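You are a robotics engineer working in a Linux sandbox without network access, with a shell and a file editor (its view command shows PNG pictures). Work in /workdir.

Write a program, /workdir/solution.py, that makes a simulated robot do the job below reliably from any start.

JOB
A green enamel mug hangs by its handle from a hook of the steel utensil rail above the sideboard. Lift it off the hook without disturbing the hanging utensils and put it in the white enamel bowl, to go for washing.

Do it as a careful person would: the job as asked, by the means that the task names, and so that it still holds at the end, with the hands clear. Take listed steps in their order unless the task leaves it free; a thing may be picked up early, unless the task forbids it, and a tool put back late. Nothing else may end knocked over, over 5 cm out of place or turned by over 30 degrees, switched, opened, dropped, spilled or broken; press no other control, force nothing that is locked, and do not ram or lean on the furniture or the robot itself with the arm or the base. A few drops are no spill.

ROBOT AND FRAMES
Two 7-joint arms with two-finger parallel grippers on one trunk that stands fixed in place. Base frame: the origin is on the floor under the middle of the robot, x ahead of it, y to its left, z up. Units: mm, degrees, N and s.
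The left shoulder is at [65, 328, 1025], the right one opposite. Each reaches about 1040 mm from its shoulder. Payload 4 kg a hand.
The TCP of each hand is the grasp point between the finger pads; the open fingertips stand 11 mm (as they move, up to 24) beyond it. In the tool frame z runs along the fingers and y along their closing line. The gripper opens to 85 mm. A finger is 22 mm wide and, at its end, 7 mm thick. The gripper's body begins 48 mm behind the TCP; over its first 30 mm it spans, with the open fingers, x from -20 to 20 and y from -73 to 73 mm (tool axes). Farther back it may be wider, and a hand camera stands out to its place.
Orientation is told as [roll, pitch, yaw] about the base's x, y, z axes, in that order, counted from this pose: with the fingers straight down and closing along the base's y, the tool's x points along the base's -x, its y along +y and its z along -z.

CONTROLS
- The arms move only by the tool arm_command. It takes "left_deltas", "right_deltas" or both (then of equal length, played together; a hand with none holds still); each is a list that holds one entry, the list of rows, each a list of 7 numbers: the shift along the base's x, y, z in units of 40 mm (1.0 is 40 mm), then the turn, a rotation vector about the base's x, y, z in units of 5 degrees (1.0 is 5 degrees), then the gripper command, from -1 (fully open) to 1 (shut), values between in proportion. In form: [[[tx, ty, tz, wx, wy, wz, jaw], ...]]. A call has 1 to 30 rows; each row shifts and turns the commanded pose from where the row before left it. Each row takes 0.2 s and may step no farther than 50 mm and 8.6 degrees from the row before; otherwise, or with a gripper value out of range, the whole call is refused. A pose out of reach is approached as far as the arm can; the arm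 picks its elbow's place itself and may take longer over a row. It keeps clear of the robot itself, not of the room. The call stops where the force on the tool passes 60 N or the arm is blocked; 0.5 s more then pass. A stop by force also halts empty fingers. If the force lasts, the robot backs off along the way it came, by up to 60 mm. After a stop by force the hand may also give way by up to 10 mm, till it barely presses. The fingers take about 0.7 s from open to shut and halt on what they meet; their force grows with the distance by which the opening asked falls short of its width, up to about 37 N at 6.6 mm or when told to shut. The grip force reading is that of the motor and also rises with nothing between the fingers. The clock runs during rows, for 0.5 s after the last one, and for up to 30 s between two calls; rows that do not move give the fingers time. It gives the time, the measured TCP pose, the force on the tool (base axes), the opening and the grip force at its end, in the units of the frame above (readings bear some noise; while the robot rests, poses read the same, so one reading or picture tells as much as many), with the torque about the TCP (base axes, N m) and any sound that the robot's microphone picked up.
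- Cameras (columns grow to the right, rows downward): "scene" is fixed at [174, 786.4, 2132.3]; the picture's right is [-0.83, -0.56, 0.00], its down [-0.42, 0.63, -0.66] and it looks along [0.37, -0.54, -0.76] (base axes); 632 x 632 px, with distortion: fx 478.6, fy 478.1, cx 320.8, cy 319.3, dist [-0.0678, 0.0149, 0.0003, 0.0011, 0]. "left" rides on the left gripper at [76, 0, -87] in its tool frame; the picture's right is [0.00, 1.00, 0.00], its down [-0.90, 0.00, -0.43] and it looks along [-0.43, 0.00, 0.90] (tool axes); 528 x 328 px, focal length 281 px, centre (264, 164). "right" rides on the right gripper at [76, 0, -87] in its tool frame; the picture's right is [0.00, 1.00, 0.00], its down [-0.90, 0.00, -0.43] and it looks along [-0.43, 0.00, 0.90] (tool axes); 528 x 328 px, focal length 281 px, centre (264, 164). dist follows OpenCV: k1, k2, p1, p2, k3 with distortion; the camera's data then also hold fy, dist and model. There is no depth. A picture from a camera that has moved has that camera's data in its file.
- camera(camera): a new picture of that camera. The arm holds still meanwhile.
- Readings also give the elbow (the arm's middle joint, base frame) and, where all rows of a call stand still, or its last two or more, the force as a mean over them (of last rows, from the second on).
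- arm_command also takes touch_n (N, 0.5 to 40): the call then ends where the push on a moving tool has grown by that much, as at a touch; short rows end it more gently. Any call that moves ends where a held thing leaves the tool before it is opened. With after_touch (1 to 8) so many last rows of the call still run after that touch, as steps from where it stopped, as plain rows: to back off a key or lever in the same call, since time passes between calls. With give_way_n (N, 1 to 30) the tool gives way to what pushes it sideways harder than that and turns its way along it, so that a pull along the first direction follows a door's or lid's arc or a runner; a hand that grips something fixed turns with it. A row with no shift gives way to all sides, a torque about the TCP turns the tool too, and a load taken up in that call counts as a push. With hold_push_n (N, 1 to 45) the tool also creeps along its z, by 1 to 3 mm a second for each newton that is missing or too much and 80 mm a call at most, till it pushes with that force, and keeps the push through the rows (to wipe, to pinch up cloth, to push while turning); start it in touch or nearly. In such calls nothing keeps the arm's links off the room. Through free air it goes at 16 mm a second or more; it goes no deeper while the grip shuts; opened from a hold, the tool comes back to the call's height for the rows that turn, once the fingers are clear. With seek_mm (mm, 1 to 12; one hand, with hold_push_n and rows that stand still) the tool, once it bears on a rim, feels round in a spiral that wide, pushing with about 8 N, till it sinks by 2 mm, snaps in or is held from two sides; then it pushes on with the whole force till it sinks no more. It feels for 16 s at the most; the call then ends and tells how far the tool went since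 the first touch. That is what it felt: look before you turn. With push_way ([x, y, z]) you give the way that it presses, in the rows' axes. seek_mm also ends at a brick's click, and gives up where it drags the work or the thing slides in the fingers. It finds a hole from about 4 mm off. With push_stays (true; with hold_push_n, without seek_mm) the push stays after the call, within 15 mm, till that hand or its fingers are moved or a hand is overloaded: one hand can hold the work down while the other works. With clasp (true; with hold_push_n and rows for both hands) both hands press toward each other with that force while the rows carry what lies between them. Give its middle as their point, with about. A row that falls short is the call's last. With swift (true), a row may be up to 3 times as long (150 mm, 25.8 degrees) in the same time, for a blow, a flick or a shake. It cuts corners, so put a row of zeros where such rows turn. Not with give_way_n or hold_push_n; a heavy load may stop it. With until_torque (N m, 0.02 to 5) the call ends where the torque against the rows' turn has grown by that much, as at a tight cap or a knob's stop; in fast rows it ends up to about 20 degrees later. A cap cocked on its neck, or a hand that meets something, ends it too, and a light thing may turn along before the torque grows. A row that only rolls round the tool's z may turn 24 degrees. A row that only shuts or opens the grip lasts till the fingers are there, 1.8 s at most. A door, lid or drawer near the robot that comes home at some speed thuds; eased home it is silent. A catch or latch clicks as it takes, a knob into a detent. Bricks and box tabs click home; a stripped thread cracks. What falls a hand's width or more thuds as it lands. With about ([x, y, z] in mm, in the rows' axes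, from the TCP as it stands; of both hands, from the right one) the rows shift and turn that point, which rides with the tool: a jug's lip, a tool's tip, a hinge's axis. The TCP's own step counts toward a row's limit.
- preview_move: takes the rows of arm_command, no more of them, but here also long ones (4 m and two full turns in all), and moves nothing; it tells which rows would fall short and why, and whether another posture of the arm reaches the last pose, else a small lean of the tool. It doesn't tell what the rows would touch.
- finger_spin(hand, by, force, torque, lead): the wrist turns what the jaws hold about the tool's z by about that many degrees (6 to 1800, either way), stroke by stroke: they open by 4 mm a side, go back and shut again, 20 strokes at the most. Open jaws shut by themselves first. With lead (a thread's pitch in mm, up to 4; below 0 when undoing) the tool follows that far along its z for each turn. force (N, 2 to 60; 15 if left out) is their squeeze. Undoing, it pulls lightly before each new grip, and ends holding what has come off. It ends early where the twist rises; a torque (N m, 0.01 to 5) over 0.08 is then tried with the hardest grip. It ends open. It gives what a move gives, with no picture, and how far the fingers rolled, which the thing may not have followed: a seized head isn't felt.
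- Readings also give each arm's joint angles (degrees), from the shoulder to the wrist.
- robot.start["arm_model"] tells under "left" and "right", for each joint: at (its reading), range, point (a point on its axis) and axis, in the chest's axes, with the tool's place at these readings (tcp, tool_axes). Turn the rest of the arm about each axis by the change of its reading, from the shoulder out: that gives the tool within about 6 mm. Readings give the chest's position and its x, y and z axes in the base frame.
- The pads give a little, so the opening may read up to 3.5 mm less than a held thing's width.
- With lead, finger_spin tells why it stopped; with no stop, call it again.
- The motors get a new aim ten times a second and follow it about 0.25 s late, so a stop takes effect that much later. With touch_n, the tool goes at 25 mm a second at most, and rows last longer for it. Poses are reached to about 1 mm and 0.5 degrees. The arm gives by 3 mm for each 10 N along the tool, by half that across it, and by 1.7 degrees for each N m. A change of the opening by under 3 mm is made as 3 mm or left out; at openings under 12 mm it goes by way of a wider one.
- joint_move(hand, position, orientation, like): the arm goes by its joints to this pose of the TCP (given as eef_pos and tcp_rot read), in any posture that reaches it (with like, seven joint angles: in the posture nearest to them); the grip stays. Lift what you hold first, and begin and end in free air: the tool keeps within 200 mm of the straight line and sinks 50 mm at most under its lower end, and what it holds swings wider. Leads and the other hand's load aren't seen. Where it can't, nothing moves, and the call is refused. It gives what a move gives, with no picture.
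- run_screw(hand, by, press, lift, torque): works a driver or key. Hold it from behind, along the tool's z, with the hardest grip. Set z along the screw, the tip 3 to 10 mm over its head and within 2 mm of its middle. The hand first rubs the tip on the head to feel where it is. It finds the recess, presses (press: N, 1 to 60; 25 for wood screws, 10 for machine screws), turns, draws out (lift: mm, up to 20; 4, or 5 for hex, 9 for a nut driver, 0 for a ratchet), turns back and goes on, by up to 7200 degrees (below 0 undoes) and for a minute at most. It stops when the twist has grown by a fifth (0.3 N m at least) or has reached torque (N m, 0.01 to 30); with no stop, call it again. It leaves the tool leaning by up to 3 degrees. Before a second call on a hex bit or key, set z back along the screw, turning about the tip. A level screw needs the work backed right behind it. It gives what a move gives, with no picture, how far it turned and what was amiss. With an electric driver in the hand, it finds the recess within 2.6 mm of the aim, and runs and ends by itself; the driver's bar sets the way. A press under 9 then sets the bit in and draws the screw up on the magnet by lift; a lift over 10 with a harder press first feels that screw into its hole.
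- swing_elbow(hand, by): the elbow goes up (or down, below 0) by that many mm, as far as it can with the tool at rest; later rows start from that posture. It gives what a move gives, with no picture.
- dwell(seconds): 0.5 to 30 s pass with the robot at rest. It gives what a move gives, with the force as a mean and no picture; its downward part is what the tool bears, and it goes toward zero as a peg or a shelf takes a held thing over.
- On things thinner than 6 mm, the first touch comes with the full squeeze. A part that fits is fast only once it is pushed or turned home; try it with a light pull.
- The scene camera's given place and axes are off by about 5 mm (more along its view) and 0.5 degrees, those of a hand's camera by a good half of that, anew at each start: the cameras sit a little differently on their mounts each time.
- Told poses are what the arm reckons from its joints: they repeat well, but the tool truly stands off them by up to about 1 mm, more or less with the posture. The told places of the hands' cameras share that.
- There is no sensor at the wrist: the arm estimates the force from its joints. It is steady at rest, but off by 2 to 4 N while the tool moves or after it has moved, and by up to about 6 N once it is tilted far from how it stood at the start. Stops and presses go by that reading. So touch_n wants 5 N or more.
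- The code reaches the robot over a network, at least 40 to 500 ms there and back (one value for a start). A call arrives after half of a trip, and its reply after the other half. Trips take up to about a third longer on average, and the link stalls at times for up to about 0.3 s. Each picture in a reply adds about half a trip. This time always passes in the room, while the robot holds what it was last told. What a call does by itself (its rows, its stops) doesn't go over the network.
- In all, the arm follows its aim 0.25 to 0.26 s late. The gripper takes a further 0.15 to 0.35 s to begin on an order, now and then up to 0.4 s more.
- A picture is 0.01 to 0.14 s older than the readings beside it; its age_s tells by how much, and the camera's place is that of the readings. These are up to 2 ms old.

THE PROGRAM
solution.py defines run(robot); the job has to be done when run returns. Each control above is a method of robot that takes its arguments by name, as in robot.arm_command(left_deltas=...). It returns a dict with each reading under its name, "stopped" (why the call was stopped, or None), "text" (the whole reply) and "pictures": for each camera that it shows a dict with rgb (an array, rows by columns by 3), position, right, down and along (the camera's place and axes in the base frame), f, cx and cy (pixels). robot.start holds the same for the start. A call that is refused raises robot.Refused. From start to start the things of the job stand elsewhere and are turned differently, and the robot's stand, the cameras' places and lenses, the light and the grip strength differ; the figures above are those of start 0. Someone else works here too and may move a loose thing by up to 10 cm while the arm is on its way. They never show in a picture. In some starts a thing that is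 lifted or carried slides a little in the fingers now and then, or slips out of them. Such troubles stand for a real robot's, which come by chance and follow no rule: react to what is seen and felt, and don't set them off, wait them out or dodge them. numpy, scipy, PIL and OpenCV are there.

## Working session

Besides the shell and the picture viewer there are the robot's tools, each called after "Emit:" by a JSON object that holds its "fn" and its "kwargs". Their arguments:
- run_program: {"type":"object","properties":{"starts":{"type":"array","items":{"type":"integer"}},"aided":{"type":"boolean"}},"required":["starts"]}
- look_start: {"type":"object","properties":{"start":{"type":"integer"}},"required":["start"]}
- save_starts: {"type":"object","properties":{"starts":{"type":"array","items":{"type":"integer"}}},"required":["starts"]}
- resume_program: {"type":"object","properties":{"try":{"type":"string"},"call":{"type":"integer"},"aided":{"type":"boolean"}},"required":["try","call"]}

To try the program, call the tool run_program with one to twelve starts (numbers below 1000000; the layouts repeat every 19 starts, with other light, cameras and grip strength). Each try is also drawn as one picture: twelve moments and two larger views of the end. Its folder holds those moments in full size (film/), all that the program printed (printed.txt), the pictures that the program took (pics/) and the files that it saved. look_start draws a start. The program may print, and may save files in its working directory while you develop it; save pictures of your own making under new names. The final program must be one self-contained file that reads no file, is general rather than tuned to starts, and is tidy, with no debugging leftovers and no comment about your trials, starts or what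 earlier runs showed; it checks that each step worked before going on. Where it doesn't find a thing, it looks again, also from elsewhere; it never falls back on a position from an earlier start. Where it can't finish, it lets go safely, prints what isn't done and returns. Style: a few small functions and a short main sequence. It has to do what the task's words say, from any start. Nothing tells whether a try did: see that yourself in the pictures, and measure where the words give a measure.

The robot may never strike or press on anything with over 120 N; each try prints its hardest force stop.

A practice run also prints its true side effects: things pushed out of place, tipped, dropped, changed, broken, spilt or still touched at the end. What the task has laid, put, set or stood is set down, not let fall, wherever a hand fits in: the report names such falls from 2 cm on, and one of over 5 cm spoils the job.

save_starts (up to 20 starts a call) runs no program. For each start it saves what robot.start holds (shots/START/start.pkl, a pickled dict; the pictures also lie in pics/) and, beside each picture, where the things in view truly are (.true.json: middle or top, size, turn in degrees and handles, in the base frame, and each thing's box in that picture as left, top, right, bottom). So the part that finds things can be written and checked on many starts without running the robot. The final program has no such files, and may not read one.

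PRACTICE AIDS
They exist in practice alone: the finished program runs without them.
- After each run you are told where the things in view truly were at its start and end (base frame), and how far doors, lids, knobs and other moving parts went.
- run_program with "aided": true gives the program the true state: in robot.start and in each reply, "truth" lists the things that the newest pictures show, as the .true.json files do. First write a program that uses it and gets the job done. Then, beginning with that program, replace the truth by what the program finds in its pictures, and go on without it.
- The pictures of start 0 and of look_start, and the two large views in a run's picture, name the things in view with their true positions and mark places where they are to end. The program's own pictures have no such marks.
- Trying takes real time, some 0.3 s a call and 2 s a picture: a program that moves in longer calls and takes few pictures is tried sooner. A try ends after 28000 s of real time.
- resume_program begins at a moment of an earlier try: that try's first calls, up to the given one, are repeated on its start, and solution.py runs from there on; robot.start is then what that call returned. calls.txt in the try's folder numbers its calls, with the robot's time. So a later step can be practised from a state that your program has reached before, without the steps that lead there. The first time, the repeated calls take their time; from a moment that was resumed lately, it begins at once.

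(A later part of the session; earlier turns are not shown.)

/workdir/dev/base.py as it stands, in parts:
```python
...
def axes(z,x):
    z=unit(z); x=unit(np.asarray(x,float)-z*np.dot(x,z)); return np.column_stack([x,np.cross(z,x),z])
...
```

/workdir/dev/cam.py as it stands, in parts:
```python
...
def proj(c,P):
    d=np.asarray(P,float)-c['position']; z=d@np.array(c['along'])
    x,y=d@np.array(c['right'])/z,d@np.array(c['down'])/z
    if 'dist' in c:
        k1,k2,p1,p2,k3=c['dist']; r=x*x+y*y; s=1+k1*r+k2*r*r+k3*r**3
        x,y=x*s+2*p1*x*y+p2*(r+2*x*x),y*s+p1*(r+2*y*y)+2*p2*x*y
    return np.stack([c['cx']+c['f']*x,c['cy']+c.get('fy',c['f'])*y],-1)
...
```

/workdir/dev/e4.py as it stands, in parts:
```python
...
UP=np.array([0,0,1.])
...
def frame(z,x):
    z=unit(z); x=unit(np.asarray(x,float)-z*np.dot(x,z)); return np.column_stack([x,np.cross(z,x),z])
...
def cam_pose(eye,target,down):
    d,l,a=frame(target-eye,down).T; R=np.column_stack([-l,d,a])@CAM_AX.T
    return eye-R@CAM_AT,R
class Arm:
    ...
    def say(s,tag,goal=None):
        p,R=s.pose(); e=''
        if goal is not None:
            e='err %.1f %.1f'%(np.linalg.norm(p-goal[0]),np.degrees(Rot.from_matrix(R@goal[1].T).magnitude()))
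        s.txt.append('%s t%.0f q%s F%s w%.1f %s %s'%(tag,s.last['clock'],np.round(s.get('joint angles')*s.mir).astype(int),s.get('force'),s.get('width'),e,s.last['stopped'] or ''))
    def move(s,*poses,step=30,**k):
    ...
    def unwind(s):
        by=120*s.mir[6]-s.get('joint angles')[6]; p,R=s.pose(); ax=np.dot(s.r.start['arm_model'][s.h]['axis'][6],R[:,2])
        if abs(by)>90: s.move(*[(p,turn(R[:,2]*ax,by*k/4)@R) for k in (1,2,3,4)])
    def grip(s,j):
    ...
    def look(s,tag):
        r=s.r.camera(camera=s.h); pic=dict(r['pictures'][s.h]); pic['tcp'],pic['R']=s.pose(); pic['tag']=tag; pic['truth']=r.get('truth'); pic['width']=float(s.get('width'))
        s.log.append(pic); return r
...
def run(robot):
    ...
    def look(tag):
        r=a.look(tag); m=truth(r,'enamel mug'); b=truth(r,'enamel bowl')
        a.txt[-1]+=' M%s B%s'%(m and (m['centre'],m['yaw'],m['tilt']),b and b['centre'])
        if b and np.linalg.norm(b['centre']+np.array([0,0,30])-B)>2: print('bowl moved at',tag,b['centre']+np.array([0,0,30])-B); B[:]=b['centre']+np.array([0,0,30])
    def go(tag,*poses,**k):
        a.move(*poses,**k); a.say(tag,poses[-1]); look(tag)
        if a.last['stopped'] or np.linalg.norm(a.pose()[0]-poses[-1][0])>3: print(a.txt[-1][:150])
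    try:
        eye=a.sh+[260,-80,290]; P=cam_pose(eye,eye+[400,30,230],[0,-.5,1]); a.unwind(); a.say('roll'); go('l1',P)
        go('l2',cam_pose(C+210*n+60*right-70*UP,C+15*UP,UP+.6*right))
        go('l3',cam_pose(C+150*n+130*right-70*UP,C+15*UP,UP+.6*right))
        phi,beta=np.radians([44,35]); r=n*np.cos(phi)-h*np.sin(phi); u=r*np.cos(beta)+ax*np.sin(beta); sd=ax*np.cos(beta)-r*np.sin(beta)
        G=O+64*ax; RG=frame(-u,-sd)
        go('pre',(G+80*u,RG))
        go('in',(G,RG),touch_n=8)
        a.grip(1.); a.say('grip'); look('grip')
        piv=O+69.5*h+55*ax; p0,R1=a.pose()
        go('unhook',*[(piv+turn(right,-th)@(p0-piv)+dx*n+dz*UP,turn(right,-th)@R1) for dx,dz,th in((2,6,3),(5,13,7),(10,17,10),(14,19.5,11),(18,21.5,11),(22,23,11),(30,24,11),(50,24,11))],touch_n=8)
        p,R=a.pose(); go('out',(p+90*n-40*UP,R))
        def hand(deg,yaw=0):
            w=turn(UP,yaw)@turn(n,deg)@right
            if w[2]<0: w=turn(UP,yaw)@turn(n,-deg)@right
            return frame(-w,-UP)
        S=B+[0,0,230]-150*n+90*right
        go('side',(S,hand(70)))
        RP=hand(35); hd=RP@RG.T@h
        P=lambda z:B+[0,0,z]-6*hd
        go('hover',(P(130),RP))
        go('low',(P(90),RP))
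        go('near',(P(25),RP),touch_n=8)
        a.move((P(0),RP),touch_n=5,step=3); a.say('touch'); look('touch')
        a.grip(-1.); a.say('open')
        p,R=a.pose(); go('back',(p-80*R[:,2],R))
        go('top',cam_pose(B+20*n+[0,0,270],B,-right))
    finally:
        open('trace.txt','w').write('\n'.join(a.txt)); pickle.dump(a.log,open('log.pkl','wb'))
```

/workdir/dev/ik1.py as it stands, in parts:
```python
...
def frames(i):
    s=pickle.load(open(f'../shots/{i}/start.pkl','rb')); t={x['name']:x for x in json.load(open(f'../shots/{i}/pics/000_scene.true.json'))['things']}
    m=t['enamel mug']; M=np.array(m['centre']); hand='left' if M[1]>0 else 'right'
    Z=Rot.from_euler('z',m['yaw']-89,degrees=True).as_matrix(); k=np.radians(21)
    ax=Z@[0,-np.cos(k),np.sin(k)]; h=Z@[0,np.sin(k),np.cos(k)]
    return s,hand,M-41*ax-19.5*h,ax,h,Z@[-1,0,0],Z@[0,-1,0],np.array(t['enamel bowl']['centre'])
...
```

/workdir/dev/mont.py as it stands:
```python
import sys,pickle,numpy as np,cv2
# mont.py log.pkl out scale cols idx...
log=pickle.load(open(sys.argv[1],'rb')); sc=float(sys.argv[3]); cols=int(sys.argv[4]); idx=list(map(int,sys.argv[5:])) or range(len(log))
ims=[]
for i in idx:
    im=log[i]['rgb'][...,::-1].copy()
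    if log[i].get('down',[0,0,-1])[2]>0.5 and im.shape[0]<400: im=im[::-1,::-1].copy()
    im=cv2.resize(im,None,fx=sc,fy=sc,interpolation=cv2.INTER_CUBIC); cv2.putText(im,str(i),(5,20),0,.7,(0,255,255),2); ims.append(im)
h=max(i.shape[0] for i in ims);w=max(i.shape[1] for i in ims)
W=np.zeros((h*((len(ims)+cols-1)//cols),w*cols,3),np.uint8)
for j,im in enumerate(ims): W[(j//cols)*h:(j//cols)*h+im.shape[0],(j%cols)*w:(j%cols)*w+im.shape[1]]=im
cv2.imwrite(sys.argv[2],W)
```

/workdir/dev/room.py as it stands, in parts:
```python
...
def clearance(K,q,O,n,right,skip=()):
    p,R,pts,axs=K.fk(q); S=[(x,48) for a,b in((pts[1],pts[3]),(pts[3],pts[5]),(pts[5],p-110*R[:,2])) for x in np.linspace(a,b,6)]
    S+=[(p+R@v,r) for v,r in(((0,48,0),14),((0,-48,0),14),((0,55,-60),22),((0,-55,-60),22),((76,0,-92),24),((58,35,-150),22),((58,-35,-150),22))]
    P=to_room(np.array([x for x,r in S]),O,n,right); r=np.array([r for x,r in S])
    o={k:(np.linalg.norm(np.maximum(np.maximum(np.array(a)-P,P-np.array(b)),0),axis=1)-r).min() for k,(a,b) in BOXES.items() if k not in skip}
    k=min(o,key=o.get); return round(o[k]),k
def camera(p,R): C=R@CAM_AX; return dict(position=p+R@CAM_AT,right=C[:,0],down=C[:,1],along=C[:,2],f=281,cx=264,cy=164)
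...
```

```bash
cd /workdir; for s in 15 1 2; do echo $s; cut -c1-150 runs/009_start$s/trace.txt | sed 's/ B\[.*//' ; echo; done; python dev/mont.py runs/009_start15/log.pkl dev/m0.png 0.6 5
```

```text
15
roll t10 q[-58  -3 -57  93  -3  88  70] F[-0.1  1.2 -0.5] w85.1  
l1 t16 q[-12 -36 -42 121  80  40 104] F[-1.1  1.7 -2. ] w85.1 err 0.9 0.3  M([709.0, -516.0, 1558.0], 44.0, 69)
l2 t19 q[ 74 -12  42  79  43  24 175] F[-1.2  2.2 -2.6] w85.1 err 1.8 0.6  M([709.0, -516.0, 1558.0], 44.0, 69)
l3 t20 q[ 55   3  11  69  74  52 134] F[-1.1  2.2 -3.1] w85.1 err 0.6 0.4  M([709.0, -516.0, 1558.0], 44.0, 69)
pre t22 q[ 55   7  14  87 116  52 114] F[-1.7  3.2 -1.8] w85.1 err 1.0 0.4  M([709.0, -516.0, 1558.0], 44.0, 69)
in t26 q[ 47  15  16  74 113  41 116] F[-2.5  1.3 -2.7] w85.1 err 1.1 0.2  M([709.0, -516.0, 1558.0], 44.0, 69)
grip t28 q[ 47  15  16  74 113  41 116] F[-2.3  0.5 -2.5] w78.1   M([712.0, -516.0, 1558.0], 52.0, 70)
unhook t32 q[ 46   5  15  74  94  35 147] F[-1.7  2.6 -3.5] w78.1 err 0.3 0.2  M([669.0, -474.0, 1583.0], 23.0, 71)
out t34 q[ 47  -8  14  94 106  37 136] F[-0.5  2.7 -4. ] w78.1 err 1.0 0.1  M([606.0, -411.0, 1543.0], 23.0, 71)
side t38 q[ 27  23  11  63  14  85 118] F[ 1.   1.8 -1.9] w78.1 err 1.3 0.3  M([569.0, -411.0, 1117.0], 99.0, 35)
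hover t40 q[ 52  15  39 120  70  40  65] F[-0.1  1.  -2.9] w78.1 err 1.1 0.1  M([537.0, -236.0, 1020.0], 93.0, 1)
low t42 q[ 51  21  39 124  77  34  53] F[-0.2 -0.8 -3.2] w78.1 err 0.2 0.1  M([538.0, -235.0, 980.0], 94.0, 1)
near t45 q[ 49  32  39 128  95  28  28] F[-0.8  0.7 -2.4] w78.1 err 0.8 0.1  M([538.0, -235.0, 915.0], 94.0, 1)
touch t48 q[ 47  34  37 130 102  28  19] F[-0.6  1.  -3.4] w78.1  stopped in row 8 (right hand): the force on the tool changed by as much as was asked
open t49 q[ 47  34  37 130 102  28  19] F[-0.5  1.2 -2.9] w85.1  
back t50 q[ 60  23  37 131  79  38  39] F[-1.   1.3 -1.7] w85.1 err 1.1 0.1  M([538.0, -236.0, 900.0], 93.0, 0)
top t54 q[-22  46  -4  38 -13 117 152] F[-0.1 -0.1 -0.2] w85.1 err 0.6 0.5  M([538.0, -236.0, 900.0], 93.0, 0)

1
roll t11 q[-118   -3 -111   90   -2   89   96] F[ 2.1 -0.2  0.2] w85.2  
l1 t17 q[ -83   17 -161  120  101   98  103] F[ 6.8 -2.   2.1] w85.2 err 1.1 0.4  M([666.0, 386.0, 1558.0], 89.0, 69)
l2 t20 q[ -88    6 -128   75   86   68  138] F[ 4.5 -1.5  1.8] w85.2 err 0.7 0.3  M([666.0, 386.0, 1558.0], 89.0, 69)
l3 t23 q[-116  -26 -119   46   53   71  140] F[ 6.8 -0.9  2.3] w85.2 err 1.1 0.4  M([666.0, 386.0, 1558.0], 89.0, 69)
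pre t26 q[-111  -31 -111   69   78   58  134] F[ 5.9 -0.2  2.1] w85.2 err 1.0 0.8  M([666.0, 386.0, 1558.0], 89.0, 69)
in t31 q[-124  -32 -113   61   73   50  137] F[ 7.5 -1.3  2.1] w85.2 err 0.3 0.3  M([666.0, 386.0, 1558.0], 89.0, 69)
grip t34 q[-124  -32 -113   61   73   50  137] F[ 7.5 -1.8  2.6] w78.4   M([667.0, 387.0, 1558.0], 93.0, 69)
unhook t38 q[-114  -21 -115   62   74   56  156] F[ 6.8 -0.1  0.4] w78.4 err 0.7 0.4  M([607.0, 387.0, 1583.0], 65.0, 70)
out t41 q[ -84   -7 -110   83   95   75  146] F[ 5.8 -0.1  0.3] w78.4 err 0.3 0.1  M([518.0, 387.0, 1543.0], 65.0, 70)
side t46 q[-134  -22 -119   74    0   90  102] F[-0.3 -0.4 -1.1] w78.4 err 1.2 0.3  M([457.0, 364.0, 1118.0], 142.0, 35)
hover t50 q[ -99  -22 -106  123   37   64   63] F[3.4 0.2 0.3] w78.4 err 1.1 0.1  M([310.0, 466.0, 1023.0], 137.0, 1)
low t52 q[-104  -28 -109  127   35   55   61] F[2.9 1.1 1.1] w78.4 err 0.9 0.1  M([310.0, 465.0, 982.0], 137.0, 1)
near t56 q[-112  -39 -116  131   30   42   58] F[4.3 0.2 1.8] w78.4 err 0.8 0.4  M([310.0, 466.0, 917.0], 137.0, 1)
touch t60 q[-114  -42 -118  132   30   39   56] F[3.5 0.3 0.9] w78.4  stopped in row 9 (left hand): the force on the tool changed by as much as was as
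open t62 q[-114  -42 -118  132   30   39   56] F[3.9 0.4 0.8] w85.2  
back t64 q[-103  -36 -118  124   25   58   58] F[3.  2.2 0.7] w85.2 err 1.0 0.2  M([310.0, 464.0, 900.0], 138.0, 0)
top t68 q[-104   48 -104   95   21   92   89] F[ 1.3 -1.7  0.4] w85.2 err 1.0 0.1  M([310.0, 464.0, 900.0], 138.0, 0)

2
roll t0 q[ -66   32 -108   90   31  100  140] F[0. 0. 0.] w85.1  
l1 t4 q[ -86   18 -163  120  101   97  103] F[-1.9  1.   2.8] w85.1 err 1.5 0.3  M([666.0, 337.0, 1558.0], 89.0, 69)
l2 t7 q[ -94    0 -132   72   81   68  137] F[-2.7  0.3  3.1] w85.1 err 0.8 0.3  M([666.0, 337.0, 1558.0], 89.0, 69)
l3 t9 q[-121  -29 -132   37   58   80  142] F[-2.1  2.8  2.5] w85.1 err 1.1 0.4  M([666.0, 337.0, 1558.0], 89.0, 69)
pre t11 q[-114  -32 -122   62   80   66  136] F[-2.2  3.4  1.6] w85.1 err 0.7 0.3  M([666.0, 337.0, 1558.0], 89.0, 69)
in t16 q[-126  -32 -123   56   77   58  139] F[-1.8  2.3  2.2] w85.1 err 0.6 0.4  M([666.0, 337.0, 1558.0], 89.0, 69)
grip t19 q[-126  -33 -123   56   77   58  139] F[-0.4  3.2  2.2] w78.3   M([667.0, 337.0, 1558.0], 92.0, 69)
unhook t22 q[-118  -23 -127   56   76   64  159] F[-1.8  2.8  1.4] w78.3 err 1.1 0.5  M([608.0, 338.0, 1583.0], 65.0, 70)
out t24 q[ -94  -11 -123   78   92   79  148] F[-2.   3.7  1.6] w78.3 err 0.6 0.0  M([517.0, 338.0, 1543.0], 65.0, 70)
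side t28 q[-119  -46  -95   35    3  117  127] F[-1.1  1.4  0.9] w77.5 err 146.8 39.5  M([468.0, 222.0, 1261.0], 123.0, 15)
hover t31 q[-84 -60 -85  98  -5  87  92] F[-0.4  2.5 -0.1] w77.5 err 0.6 0.3  M([307.0, 248.0, 1022.0], 140.0, 2)
low t33 q[-84 -64 -87 102  -9  84  91] F[-0.6  0.7  0.6] w77.5 err 1.0 0.2  M([307.0, 249.0, 982.0], 140.0, 2)
near t36 q[-86 -69 -93 105 -15  79  88] F[-0.5  2.6  1.8] w77.5 err 0.8 0.3  M([308.0, 249.0, 918.0], 141.0, 2)
touch t39 q[-86 -71 -94 106 -17  78  88] F[-2.4  0.7  0.6] w77.5  stopped in row 9 (left hand): the force on the tool changed by as much as was asked;
open t40 q[-86 -71 -94 106 -17  78  88] F[-2.5  0.5  1.2] w85.1  
back t42 q[-84 -68 -93  93 -14  91  85] F[-1.   2.5 -0.3] w85.1 err 1.0 0.6  M([307.0, 247.0, 900.0], 141.0, 0)
top t46 q[-85 -14 -51 113 -34  89 132] F[ 0.3 -1.2  0.6] w85.1 err 1.4 0.4  M([307.0, 247.0, 900.0], 141.0, 0)
```

View /workdir/dev/m0.png

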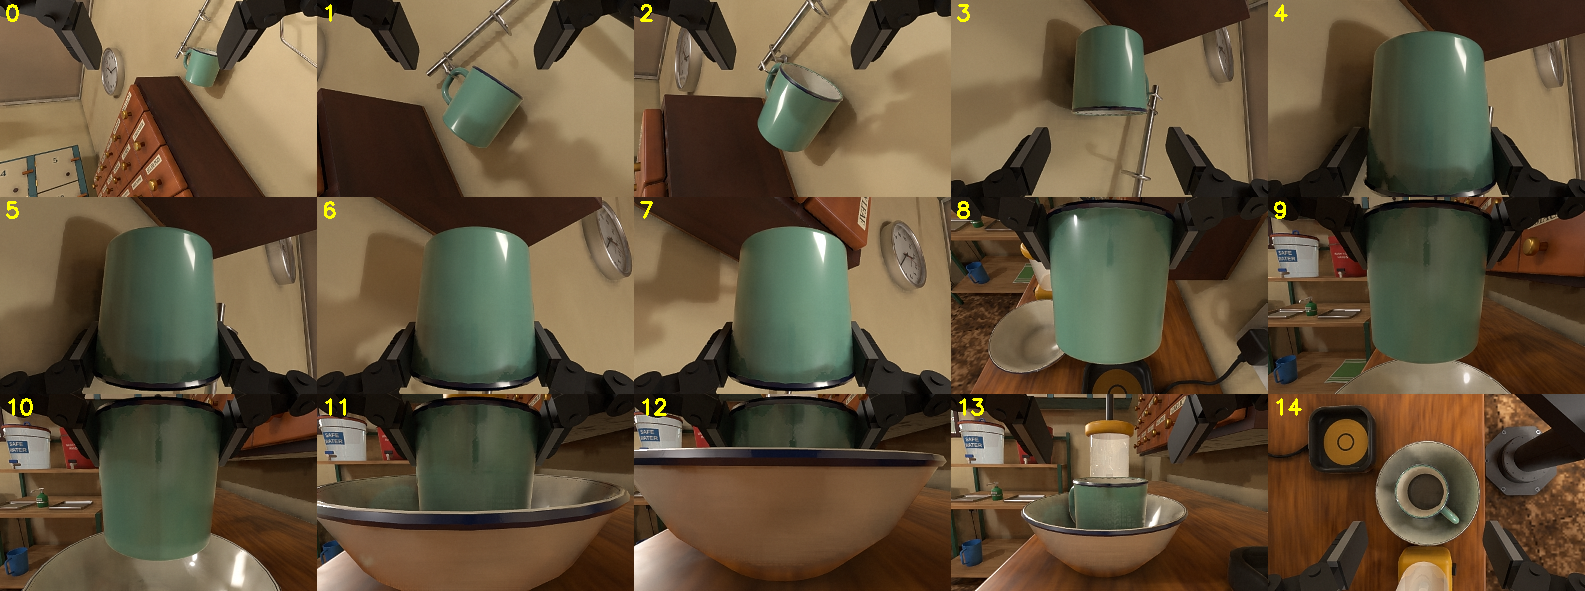

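```bash
cd /workdir/dev; cat > t2.py <<'E'
from room import *
import itertools
F=[frames(i) for i in (0,1,2,3,5,7,8,9,15,18)]; KS=[Kin(f[0],f[1]) for f in F]
for f in F: print(f[7]-KS[F.index(f) if 0 else [id(x) for x in F].index(id(f))].pt[1], np.round((f[7]-f[2])@f[5]), np.round((f[7]-f[2])@f[6]))
res=[]
for pitch,head,out,rt,up in itertools.product((55,70,85),(30,45,60,75,90),(-120,-80,-40,0),(60,110,160,210),(220,280)):
    def pose(f):
        s,hand,O,ax,h,n,right,B=f; w=Rot.from_euler('z',head,degrees=True).apply(-n)*np.cos(np.radians(pitch))-UP*np.sin(np.radians(pitch))
        return B+[0,0,30+up]+out*n+rt*right,axes(w,-UP)
    uv=proj(camera(*pose(F[0])),F[0][7]+[0,0,30])
    if not(140<abs(uv[0]-264)<190 and 70<uv[1]<160): continue
    Q=[];C=[]
    for f,K in zip(F,KS):
        mir=np.where(np.arange(7)%2,1,-np.sign(K.ax[0][2])); q=K.ik(*pose(f),np.array([60,10,20,80,20,80,110])*mir,0)
        Q.append(q*mir); C.append(clearance(K,q,f[2],f[5],f[6],skip=('mug',)))
    Q=np.array(Q); print(pitch,head,out,rt,up,uv,'q4',Q[:,3].max().round(),'q6',Q[:,5].max().round(),'q7',Q[:,6].max().round(),min(C))
E
python t2.py
```

```text
[ 304.   67. -139.] 347.0 22.0
[ 265.  127. -139.] 346.0 -38.0
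[ 263.  -94. -139.] 348.0 130.0
[ 267. -110. -139.] 344.0 100.0
[ 276. -110. -139.] 335.0 146.0
[ 321.   19. -139.] 340.0 27.0
[ 290.   54. -139.] 321.0 42.0
[ 281.   20. -139.] 330.0 -24.0
[ 472.   78. -139.] 310.0 -35.0
[ 376.   26. -139.] 341.0 69.0
55 45 -40 210 220 [417.  77.] q4 115.0 q6 99.0 q7 141.0 (63, 'pillar')
55 60 -120 210 220 [444.  78.] q4 102.0 q6 108.0 q7 114.0 (34, 'pillar')
55 60 -80 210 220 [407.  90.] q4 107.0 q6 108.0 q7 113.0 (34, 'pillar')
70 30 -40 160 220 [414.  76.] q4 105.0 q6 86.0 q7 187.0 (181, 'pillar')
70 30 -40 210 220 [444.  96.] q4 106.0 q6 89.0 q7 178.0 (131, 'pillar')
70 30 -40 210 280 [423.  71.] q4 95.0 q6 100.0 q7 178.0 (131, 'pillar')
70 30 0 210 220 [414. 121.] q4 110.0 q6 90.0 q7 183.0 (131, 'pillar')
70 45 -80 160 220 [420.  85.] q4 100.0 q6 92.0 q7 161.0 (163, 'pillar')
70 45 -80 210 220 [438. 112.] q4 101.0 q6 96.0 q7 153.0 (113, 'pillar')
70 45 -80 210 280 [418.  86.] q4 89.0 q6 107.0 q7 155.0 (113, 'pillar')
70 45 -40 210 220 [405. 131.] q4 105.0 q6 96.0 q7 155.0 (113, 'pillar')
70 60 -120 160 220 [425. 102.] q4 93.0 q6 99.0 q7 138.0 (123, 'utens')
70 60 -120 160 280 [406.  76.] q4 83.0 q6 110.0 q7 141.0 (95, 'utens')
70 60 -120 210 220 [431. 132.] q4 93.0 q6 104.0 q7 130.0 (96, 'pillar')
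70 60 -120 210 280 [413. 105.] q4 83.0 q6 117.0 q7 133.0 (95, 'utens')
85 30 -80 160 220 [428.  99.] q4 90.0 q6 91.0 q7 181.0 (153, 'utens')
85 30 -80 160 280 [404.  84.] q4 79.0 q6 103.0 q7 181.0 (145, 'utens')
85 30 -80 210 280 [432. 103.] q4 79.0 q6 106.0 q7 175.0 (144, 'utens')
85 30 -40 210 220 [433. 148.] q4 95.0 q6 92.0 q7 178.0 (148, 'pillar')
85 30 -40 210 280 [410. 128.] q4 83.0 q6 104.0 q7 178.0 (148, 'pillar')
85 45 -120 110 220 [418.  82.] q4 84.0 q6 92.0 q7 168.0 (111, 'cab')
85 45 -120 160 220 [441. 114.] q4 83.0 q6 95.0 q7 163.0 (112, 'utens')
85 45 -120 160 280 [416.  98.] q4 71.0 q6 107.0 q7 163.0 (96, 'utens')
85 45 -120 210 280 [434. 123.] q4 73.0 q6 111.0 q7 157.0 (95, 'utens')
85 45 -80 160 220 [409. 137.] q4 90.0 q6 93.0 q7 165.0 (150, 'utens')
85 45 -80 210 280 [408. 142.] q4 79.0 q6 108.0 q7 159.0 (133, 'utens')
85 60 -120 110 220 [404. 120.] q4 83.0 q6 94.0 q7 152.0 (115, 'utens')
85 60 -120 160 220 [416. 154.] q4 82.0 q6 96.0 q7 147.0 (108, 'utens')
```

```bash
cd /workdir/dev; cat > t3.py <<'E'
from room import *
np.set_printoptions(precision=2,suppress=True,linewidth=170)
def ch(im,uv,r=3):
    x,y=np.round(uv).astype(int); p=np.log(im[y-r:y+r+1,x-r:x+r+1].reshape(-1,3)+10.); p=np.median(p,0); return np.array([p[1]-p[0],p[1]-p[2],np.exp(p[1])])
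A=[]
for i in range(38):
    s,hand,O,ax,h,n,right,B=frames(i); c=s['pictures']['scene']
    if i%19 in(15,18): continue
    m=ch(c['rgb'],proj(c,O+35*ax-5*h)); w=ch(c['rgb'],proj(c,O+100*right-54*n+230*UP)); hc=s['pictures'][hand]; b=ch(hc['rgb'],proj(hc,B+[0,0,-20]),15); f=ch(hc['rgb'],(130,290),8)
    A.append(np.r_[m,w,m-w,b,f])
A=np.array(A)
for k,nm in enumerate(('mug','wall','mug-wall','bowl(hand)','finger(hand)')):
    X=A[:,3*k:3*k+3]; print(nm,'min',X.min(0),'med',np.median(X,0),'max',X.max(0))
import glob
for f in sorted(glob.glob('../runs/009*/log.pkl')):
    L=pickle.load(open(f,'rb')); print(f,[ (c['tag'],ch(c['rgb'],(264,120),20)) for c in L if c['tag'] in('in','out','side','low')], ch(L[4]['rgb'],(60,100),20))
E
python t3.py
```

```text
mug min [-0.33  0.02 44.  ] med [  0.22   0.18 152.  ] max [  0.35   0.3  265.  ]
wall min [ -0.18   0.1  133.  ] med [ -0.12   0.29 187.  ] max [ -0.05   0.34 233.  ]
mug-wall min [  -0.22   -0.26 -173.  ] med [  0.36  -0.13 -24.  ] max [ 0.42  0.14 44.  ]
bowl(hand) min [ -0.22   0.13 117.  ] med [ -0.1   0.2 173. ] max [  0.02   0.27 228.  ]
finger(hand) min [-0.34  0.08 23.  ] med [-0.19  0.18 38.  ] max [-0.05  0.35 57.  ]
../runs/009_start1/log.pkl [('in', array([ 0.22,  0.17, 77.  ])), ('out', array([ 0.27,  0.15, 98.  ])), ('side', array([  0.22,   0.18, 103.  ])), ('low', array([ 0.17,  0.24, 88.  ]))] [ -0.11   0.24 116.  ]
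../runs/009_start15/log.pkl [('in', array([  0.23,   0.2 , 103.  ])), ('out', array([  0.27,   0.19, 140.  ])), ('side', array([  0.16,   0.19, 144.  ])), ('low', array([ 0.13,  0.28, 98.  ]))] [ -0.16   0.29 125.  ]
../runs/009_start2/log.pkl [('in', array([ 0.42,  0.14, 90.  ])), ('out', array([  0.38,   0.14, 121.  ])), ('side', array([ 0.41,  0.13, 96.  ])), ('low', array([ 0.38,  0.18, 83.  ]))] [  0.01   0.23 127.  ]
```

```bash
cd /workdir/dev; cat > vis.py <<'E'
import cv2
import numpy as np
from scipy.interpolate import CubicSpline
from scipy.ndimage import map_coordinates
from scipy.optimize import least_squares
from scipy.spatial.transform import Rotation

UP = np.array([0.0, 0.0, 1.0])
CAMERA_AT = np.array([76.3, 0.0, -86.5])
CAMERA_AXES = np.array([[0, -0.903, -0.43], [1, 0, 0], [0, -0.43, 0.903]])
MUG_RADIUS, MUG_GREEN_TOP = 38.2, 80.7
HANDLE_RADIUS = 5.0
HANDLE = CubicSpline(np.arange(7), [(43, 0, 18), (54.5, 0, 21), (64, 0, 25.5), (70, 0, 36.5), (69.5, 0, 55.5),
                                    (61, 0, 67), (38, 0, 67)])(np.linspace(0, 6, 60))
BOWL_RADIUS = 84.5

def unit(v):
    return v / np.linalg.norm(v, axis=-1, keepdims=True)

def pose(position, z, x):
    z = unit(np.asarray(z, float))
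    x = unit(x - z * np.dot(x, z))
    return np.vstack([np.column_stack([x, np.cross(z, x), z, position]), [0, 0, 0, 1]])

def turn(rotvec):
    return Rotation.from_rotvec(rotvec, degrees=True).as_matrix()

def moved(frame, shift=0.0, rotvec=(0, 0, 0), about=None):
    about = frame[:3, 3] if about is None else about
    result = frame.copy()
    result[:3] = turn(rotvec) @ frame[:3]
    result[:3, 3] += about - turn(rotvec) @ about + shift
    return result

def place(frame, points):
    return points @ frame[:3, :3].T + frame[:3, 3]

def circle(radius, z=0.0, count=48):
    angle = np.linspace(0, 2 * np.pi, count, endpoint=False)
    return np.column_stack([radius * np.cos(angle), radius * np.sin(angle), np.full(count, z)])

def grid(*ranges):
    return np.stack(np.meshgrid(*ranges), -1).reshape(-1, len(ranges))

def project(view, points):
    offset = points - view["position"]
    scale = view["f"] / np.maximum(offset @ view["along"], 1.0)
    return np.stack([offset @ view["right"] * scale + view["cx"], offset @ view["down"] * scale + view["cy"]], -1)

def ray(view, pixels):
    slope = (pixels - [view["cx"], view["cy"]]) / view["f"]
    return view["along"] + slope @ [view["right"], view["down"]]

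def sample(image, pixels):
    return map_coordinates(image, [pixels[..., 1] - 0.5, pixels[..., 0] - 0.5], order=1, mode="nearest")

def log_image(rgb, blur):
    return np.log(cv2.GaussianBlur(rgb.astype(np.float32), (0, 0), blur) + 10)

def mount_error(views, TIP=8.):
    corners = np.array([[11, 49.5, TIP], [11, 42.5, TIP], [-11, 42.5, TIP], [-11, 42.5, TIP-32]])
    edge = np.linspace(corners[:-1], corners[1:], 10)[1:-1].reshape(-1, 3)
    outward = np.tile([[0, -1], [-0.98, -0.18], [-0.92, 0.4]], (8, 1))
    edge = (np.vstack([edge, edge * [1, -1, 1]]) - CAMERA_AT) @ CAMERA_AXES
    outward = np.vstack([outward, outward * [-1, 1]])
    brightest = np.max([view["rgb"].mean(2) for view in views], 0)
    error, view = np.zeros(3), views[0]
    for step in (1.2, 0.5, 0.2):
        light = log_image(brightest, 0.4 + 1.5 * step)
        errors = error + step * grid(*[np.arange(-8, 9)] * 3)
        points = edge - errors[:, None]
        pixels = points[..., :2] / points[..., 2:] * view["f"] + [view["cx"], view["cy"]]
        error = errors[(sample(light, pixels + outward) - sample(light, pixels - outward)).sum(1).argmax()]
    return error

def green_outline(view, cast):
    colour = log_image(view["rgb"], 0.7)
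    green, light = colour[..., 1] - colour[..., 0] - cast, colour.mean(2)
    mask = (green > 0.17) & (colour[..., 1] > colour[..., 2])
    count, labels, stats, _ = cv2.connectedComponentsWithStats(cv2.morphologyEx(np.uint8(mask), cv2.MORPH_OPEN, np.ones((2, 2))))
    if count < 2: return None
    mask = np.uint8(labels == 1 + stats[1:, cv2.CC_STAT_AREA].argmax())
    contours, _ = cv2.findContours(mask, cv2.RETR_LIST, cv2.CHAIN_APPROX_NONE)
    points = np.vstack([c[:, 0] for c in contours if len(c) > 20])[::2] + 0.5
    points = points[((points > 2) & (points < np.array(mask.shape[::-1]) - 2)).all(1)]
    slope = np.gradient(cv2.GaussianBlur(np.float32(mask), (0, 0), 2.0))
    normal = -unit(np.column_stack([sample(slope[1], points), sample(slope[0], points)]) + 1e-9)[:, None]
    line = points[:, None] + np.arange(-2, 5, 0.25)[:, None] * normal
    inner, outer = line - 0.6 * normal, line + 0.6 * normal
    edge = 0.5*(sample(green, inner) - sample(green, outer)) + 0.3 * abs(sample(light, inner) - sample(light, outer))
    return line[np.arange(len(line)), edge.argmax(1)], mask

def mug_distance(view, pixels, mug):
    ways = circle(1, count=120)[:, :2].T
    def outside(shape):
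        return (pixels @ ways - (project(view, place(mug, shape)) @ ways).max(0)).max(1)
    mouth = circle(MUG_RADIUS, MUG_GREEN_TOP)
    body = outside(np.vstack([circle(MUG_RADIUS - 5), circle(MUG_RADIUS - 0.7, 3), mouth]))
    handle = place(mug, HANDLE)
    thickness = HANDLE_RADIUS * view["f"] / np.maximum((handle - view["position"]) @ view["along"], 1.0)
    distance = np.minimum(body, (np.linalg.norm(pixels[:, None] - project(view, handle), axis=2) - thickness).min(1))
    if (view["position"] - mug[:3, 3]) @ mug[:3, 2] > MUG_GREEN_TOP:
        distance = np.maximum(distance, -outside(mouth))
    return distance

def fit_mug(views, guesses, prior):
    def misses(mug):
        return np.concatenate([mug_distance(view, view["outline"], mug) for view in views])
    def refine(guess, scale):
        def residuals(x):
            mug = moved(guess, x[:3], x[3:], place(guess, np.array([0, 0, 41])))
            miss = misses(mug)
            return np.r_[np.sign(miss) * np.sqrt(np.log1p((miss / scale) ** 2)), prior(mug)]
        result = least_squares(residuals, np.zeros(6), x_scale=10, max_nfev=20, ftol=1e-3, method='trf')
        return result.cost, moved(guess, result.x[:3], result.x[3:], place(guess, np.array([0, 0, 41])))
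    best = sorted((refine(guess, 3.0) for guess in guesses), key=lambda fit: fit[0])[:3]
    mug = min((refine(mug, 0.8) for _, mug in best), key=lambda fit: fit[0])[1]
    return mug, np.mean(abs(misses(mug)) < 1.5)
E
cat > ev.py <<'E'
from vis import *
import pickle,json,time,glob,sys
np.set_printoptions(precision=1,suppress=True,linewidth=170)
def hang(start):
    t={x['name']:x for x in json.load(open(f'/workdir/shots/{start%19}/pics/000_scene.true.json'))['things']}
    m=t['enamel mug']; Z=turn(UP*(m['yaw']-89)); k=np.radians(21)
    a=Z@[0,-np.cos(k),np.sin(k)]; h=Z@[0,np.sin(k),np.cos(k)]
    return pose(np.array(m['centre'])-41*a-19.5*h,a,h),np.array(t['enamel bowl']['centre'])+[0,0,30]
def fixed(c,e):
    c=dict(c); c['position']=c['position']+e@[c['right'],c['down'],c['along']]; return c
def err(m,t):
    d=np.linalg.inv(t)@m; return np.r_[place(d,np.array([0,0,64.]))-[0,0,64],Rotation.from_matrix(d[:3,:3]).as_rotvec(degrees=True)]
def castof(v):
    c=log_image(v['rgb'],2); return np.median((c[...,1]-c[...,0])[c[...,1]>np.median(c[...,1])])
def draw(v,mug,S=2):
    im=cv2.resize(v['rgb'][...,::-1],None,fx=S,fy=S,interpolation=cv2.INTER_CUBIC)
    if mug is not None:
        g=grid(np.arange(528.)+.5,np.arange(328.)+.5); d=np.concatenate([mug_distance(v,g[i:i+20000],mug) for i in range(0,len(g),20000)]).reshape(328,528)
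        d=cv2.resize(d,None,fx=S,fy=S); im[abs(d)<.5/S]=(0,0,255)
    for q in v['outline']: cv2.circle(im,(int(q[0]*S),int(q[1]*S)),1,(255,0,0),-1)
    return im
def guesses(v):
    ys,xs=np.nonzero(v['mask']); d=v['f']*np.sqrt(6800/len(xs)); C=v['position']+ray(v,np.array([xs.mean(),ys.mean()]))*d
    out=[]
    for yaw in range(0,360,45):
        a=turn(UP*yaw)@[.94,0,.35]; out.append(pose(C-41*unit(a),a,UP))
    return out
level=lambda m:[200*m[2,1],max(0,-m[2,0])*100]
if __name__=='__main__':
  ims=[]
  for f in sorted(glob.glob('../runs/009*/log.pkl')):
    L=pickle.load(open(f,'rb')); T,B=hang(int(f.split('start')[1].split('/')[0])); V=L[:4]
    t0=time.time(); e=mount_error(V); cast=castof(V[0]); print(f,'mount',e,[mount_error([v]) for v in V],'cast %.2f'%cast)
    V=[fixed(v,e) for v in V]
    for v in V: v['outline'],v['mask']=green_outline(v,cast)
    t0=time.time(); m,q=fit_mug(V[:1],guesses(V[0]),level); print(' one',err(m,T),'%.2f %.1fs'%(q,time.time()-t0))
    for k in (2,3,4):
        t0=time.time(); m,q=fit_mug(V[:k],[m],level); print(' ',k,err(m,T),'%.2f %.1fs'%(q,time.time()-t0))
    ims.append(np.hstack([draw(v,m)[60:600,250:900] for v in (V[0],V[2],V[3])]))
  cv2.imwrite('v.png',cv2.resize(np.vstack(ims),None,fx=.8,fy=.8,interpolation=cv2.INTER_AREA))
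E
python ev.py
```

```text
../runs/009_start1/log.pkl mount [-1.6  0.4 -2.3] [array([-2.2,  2.5, -3.6]), array([-3. ,  0.2, -2.5]), array([-1.6,  0.4, -2.3]), array([-1.6,  0.4, -2.3])] cast -0.10
 one [ 55.4 -54.7 -53.9 168.2  -4.7  15.1] 0.69 0.4s
  2 [ 16.5 -15.4 -48.3 176.1  -1.6  10.7] 0.50 0.1s
  3 [ 13.8  -8.7 -47.9 178.1  -0.1  10.2] 0.34 0.1s
  4 [ 11.8  -4.7 -49.3 176.2  -2.2  11.8] 0.30 0.2s
../runs/009_start15/log.pkl mount [ 0.7  0.5 -3.8] [array([ 0.7,  0.3, -3.8]), array([ 0.7,  0.5, -3.6]), array([ 0.7,  0.4, -3.6]), array([ 0.7,  0.6, -3.6])] cast -0.15
 one [-2.3  3.1  2.7  0.3  0.7  0.1] 0.85 0.4s
  2 [ 1.9  0.  -0.2  0.5 -0.1  0.3] 0.84 0.1s
  3 [ 1.5  2.4  0.3 -0.7  0.1 -0.8] 0.76 0.2s
  4 [ 1.4  2.4  0.2 -0.5 -0.  -0.8] 0.68 0.2s
../runs/009_start2/log.pkl mount [-2.1  1.7  4.3] [array([-2.1,  1.7,  4.3]), array([-2.1,  1.7,  4.3]), array([-2.1,  1.7,  4.4]), array([-2.1,  1.7,  4.4])] cast -0.01
 one [2.2 5.1 2.4 1.5 0.1 0.4] 0.93 0.3s
  2 [ 3.8  1.2  2.  -0.7  0.2  0. ] 0.78 0.1s
  3 [ 2.9  2.5  1.9 -1.2 -0.2 -0.4] 0.67 0.1s
  4 [ 2.5  1.4  1.4 -0.3 -0.   0. ] 0.57 0.2s
```

View /workdir/dev/v.png

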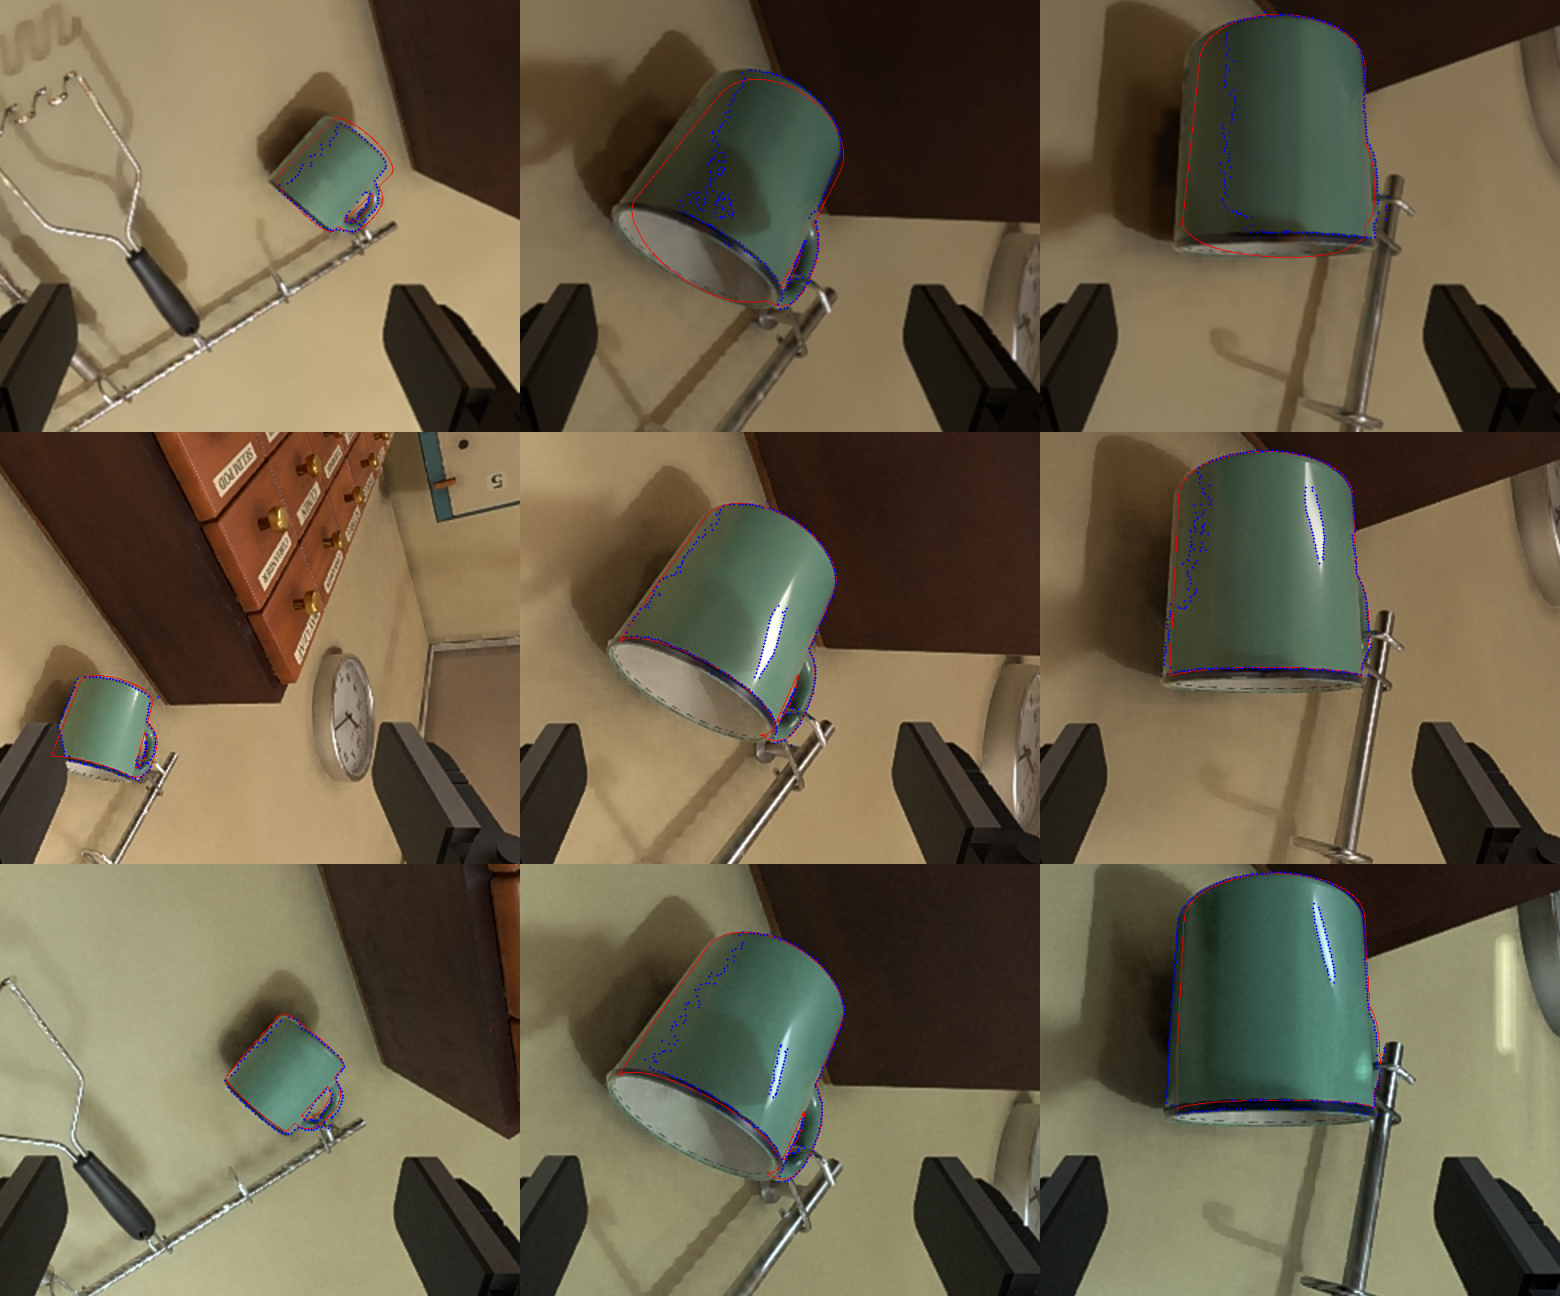

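```bash
cd /workdir/dev; cat > t4.py <<'E'
from ev import *
rows=[]
for f in sorted(glob.glob('../runs/009*/log.pkl')):
    L=pickle.load(open(f,'rb')); cast=castof(L[0]); r=[]
    for i in (0,2,3,8,10):
        c=log_image(L[i]['rgb'],1.); g=c[...,1]-c[...,0]-cast
        im=cv2.applyColorMap(np.uint8(np.clip(np.floor((g+.1)/.05)*25,0,255)),cv2.COLORMAP_TURBO); r.append(im[:,110:430])
    rows.append(np.hstack(r))
bar=cv2.applyColorMap(np.uint8(np.repeat(np.arange(10)*25,160)[None].repeat(25,0)),cv2.COLORMAP_TURBO)
for k in range(10): cv2.putText(bar,'%.2f'%(k*.05-.1),(160*k+2,18),0,.6,(255,255,255),2)
cv2.imwrite('v.png',np.vstack(rows+[bar]))
E
python t4.py
```

```text
(no output)
```

View /workdir/dev/v.png

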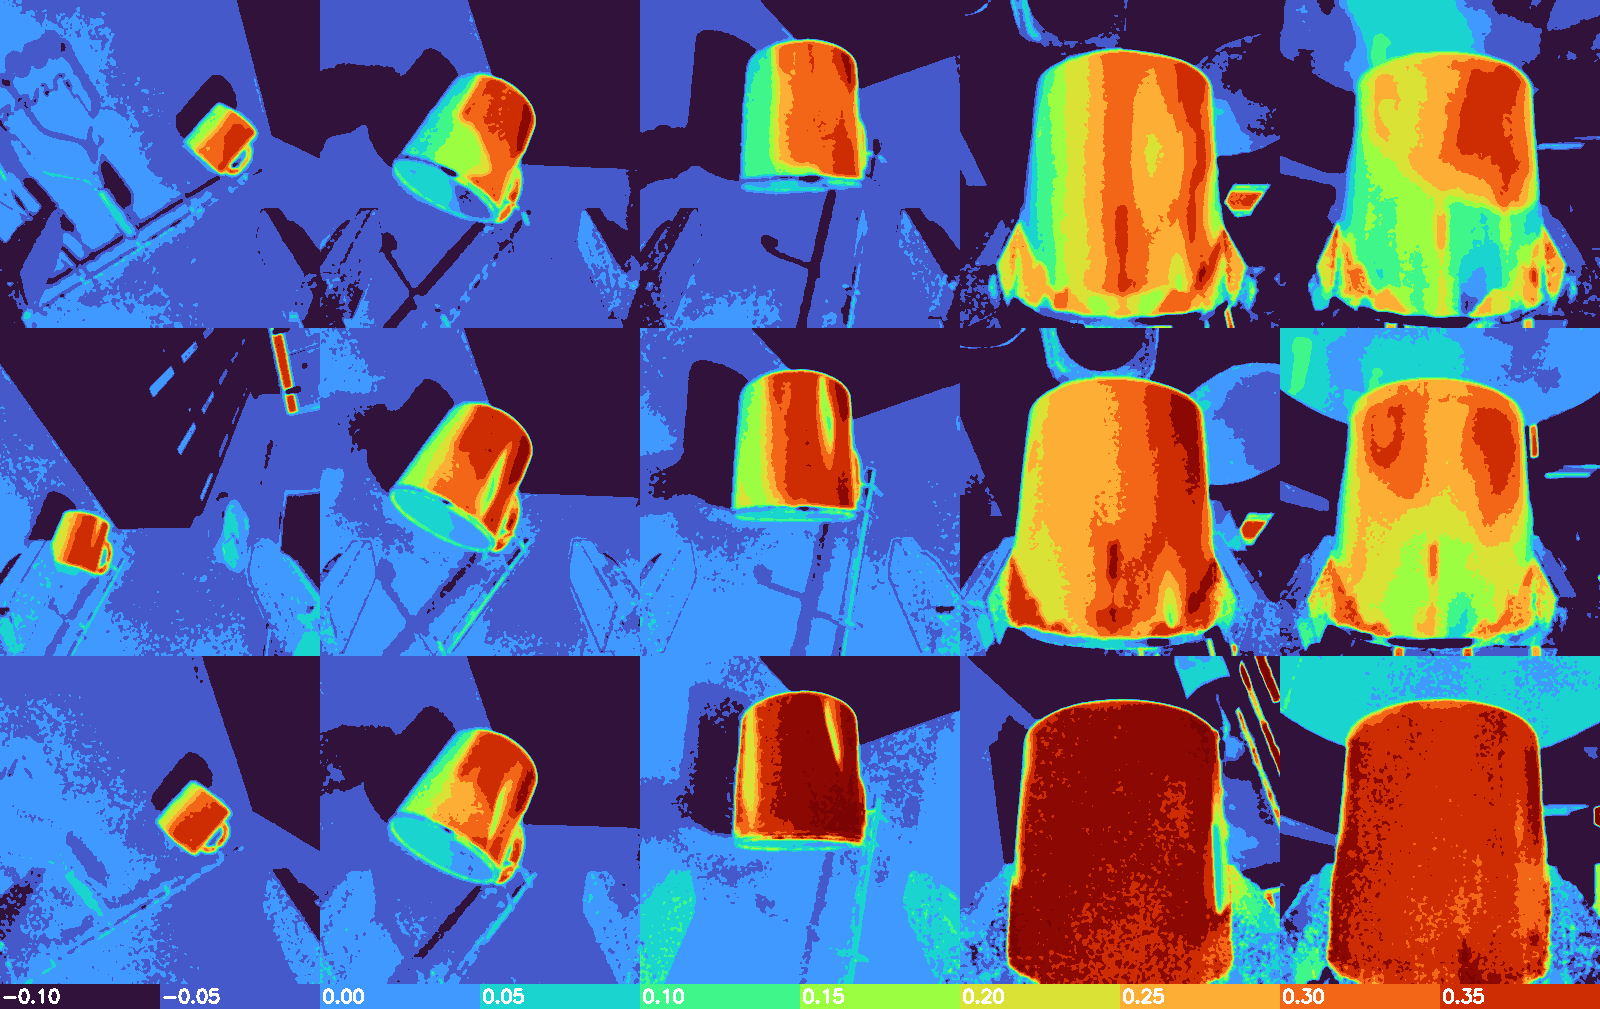

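```bash
cd /workdir; python - <<'E'
s=open('dev/e4.py').read()
s=s.replace("eye+[400,30,230]","eye+[400,10,310]")
s=s.replace("go('l2',cam_pose(C+210*n+60*right-70*UP,C+15*UP,UP+.6*right))","go('l2',cam_pose(a.sh+[310,-180,350],C+35*UP,[0,-.5,1]))")
s=s.replace("C+150*n+130*right-70*UP,C+15*UP","C+180*n+110*right-70*UP,C+25*UP")
s=s.replace("S=B+[0,0,230]-150*n+90*right","S=B+[0,0,210]-90*n+190*right").replace("hand(70)","hand(70,-38)")
s=s.replace("""        if abs(by)>90: s.move(*[(p,turn(R[:,2]*ax,by*k/4)@R) for k in (1,2,3,4)])""","""        if abs(by)>90: s.move(*[(p,turn(R[:,2]*ax,by*k/4)@R) for k in (1,2,3,4)])""")
s=s.replace("        go('hover',(P(130),RP))\n        go('low',(P(90),RP))","        go('low',(P(95),RP))")
s=s.replace("a.move((P(0),RP),touch_n=5,step=3); a.say('touch'); look('touch')","a.move((P(0),RP),touch_n=5,step=3); a.say('touch')")
s=s.replace("        go('in',(G,RG),touch_n=8)","        a.move((G,RG),touch_n=8); a.say('in')")
open('dev/e4.py','w').write(s); open('solution.py','w').write(s)
E
```

```text
(no output)
```

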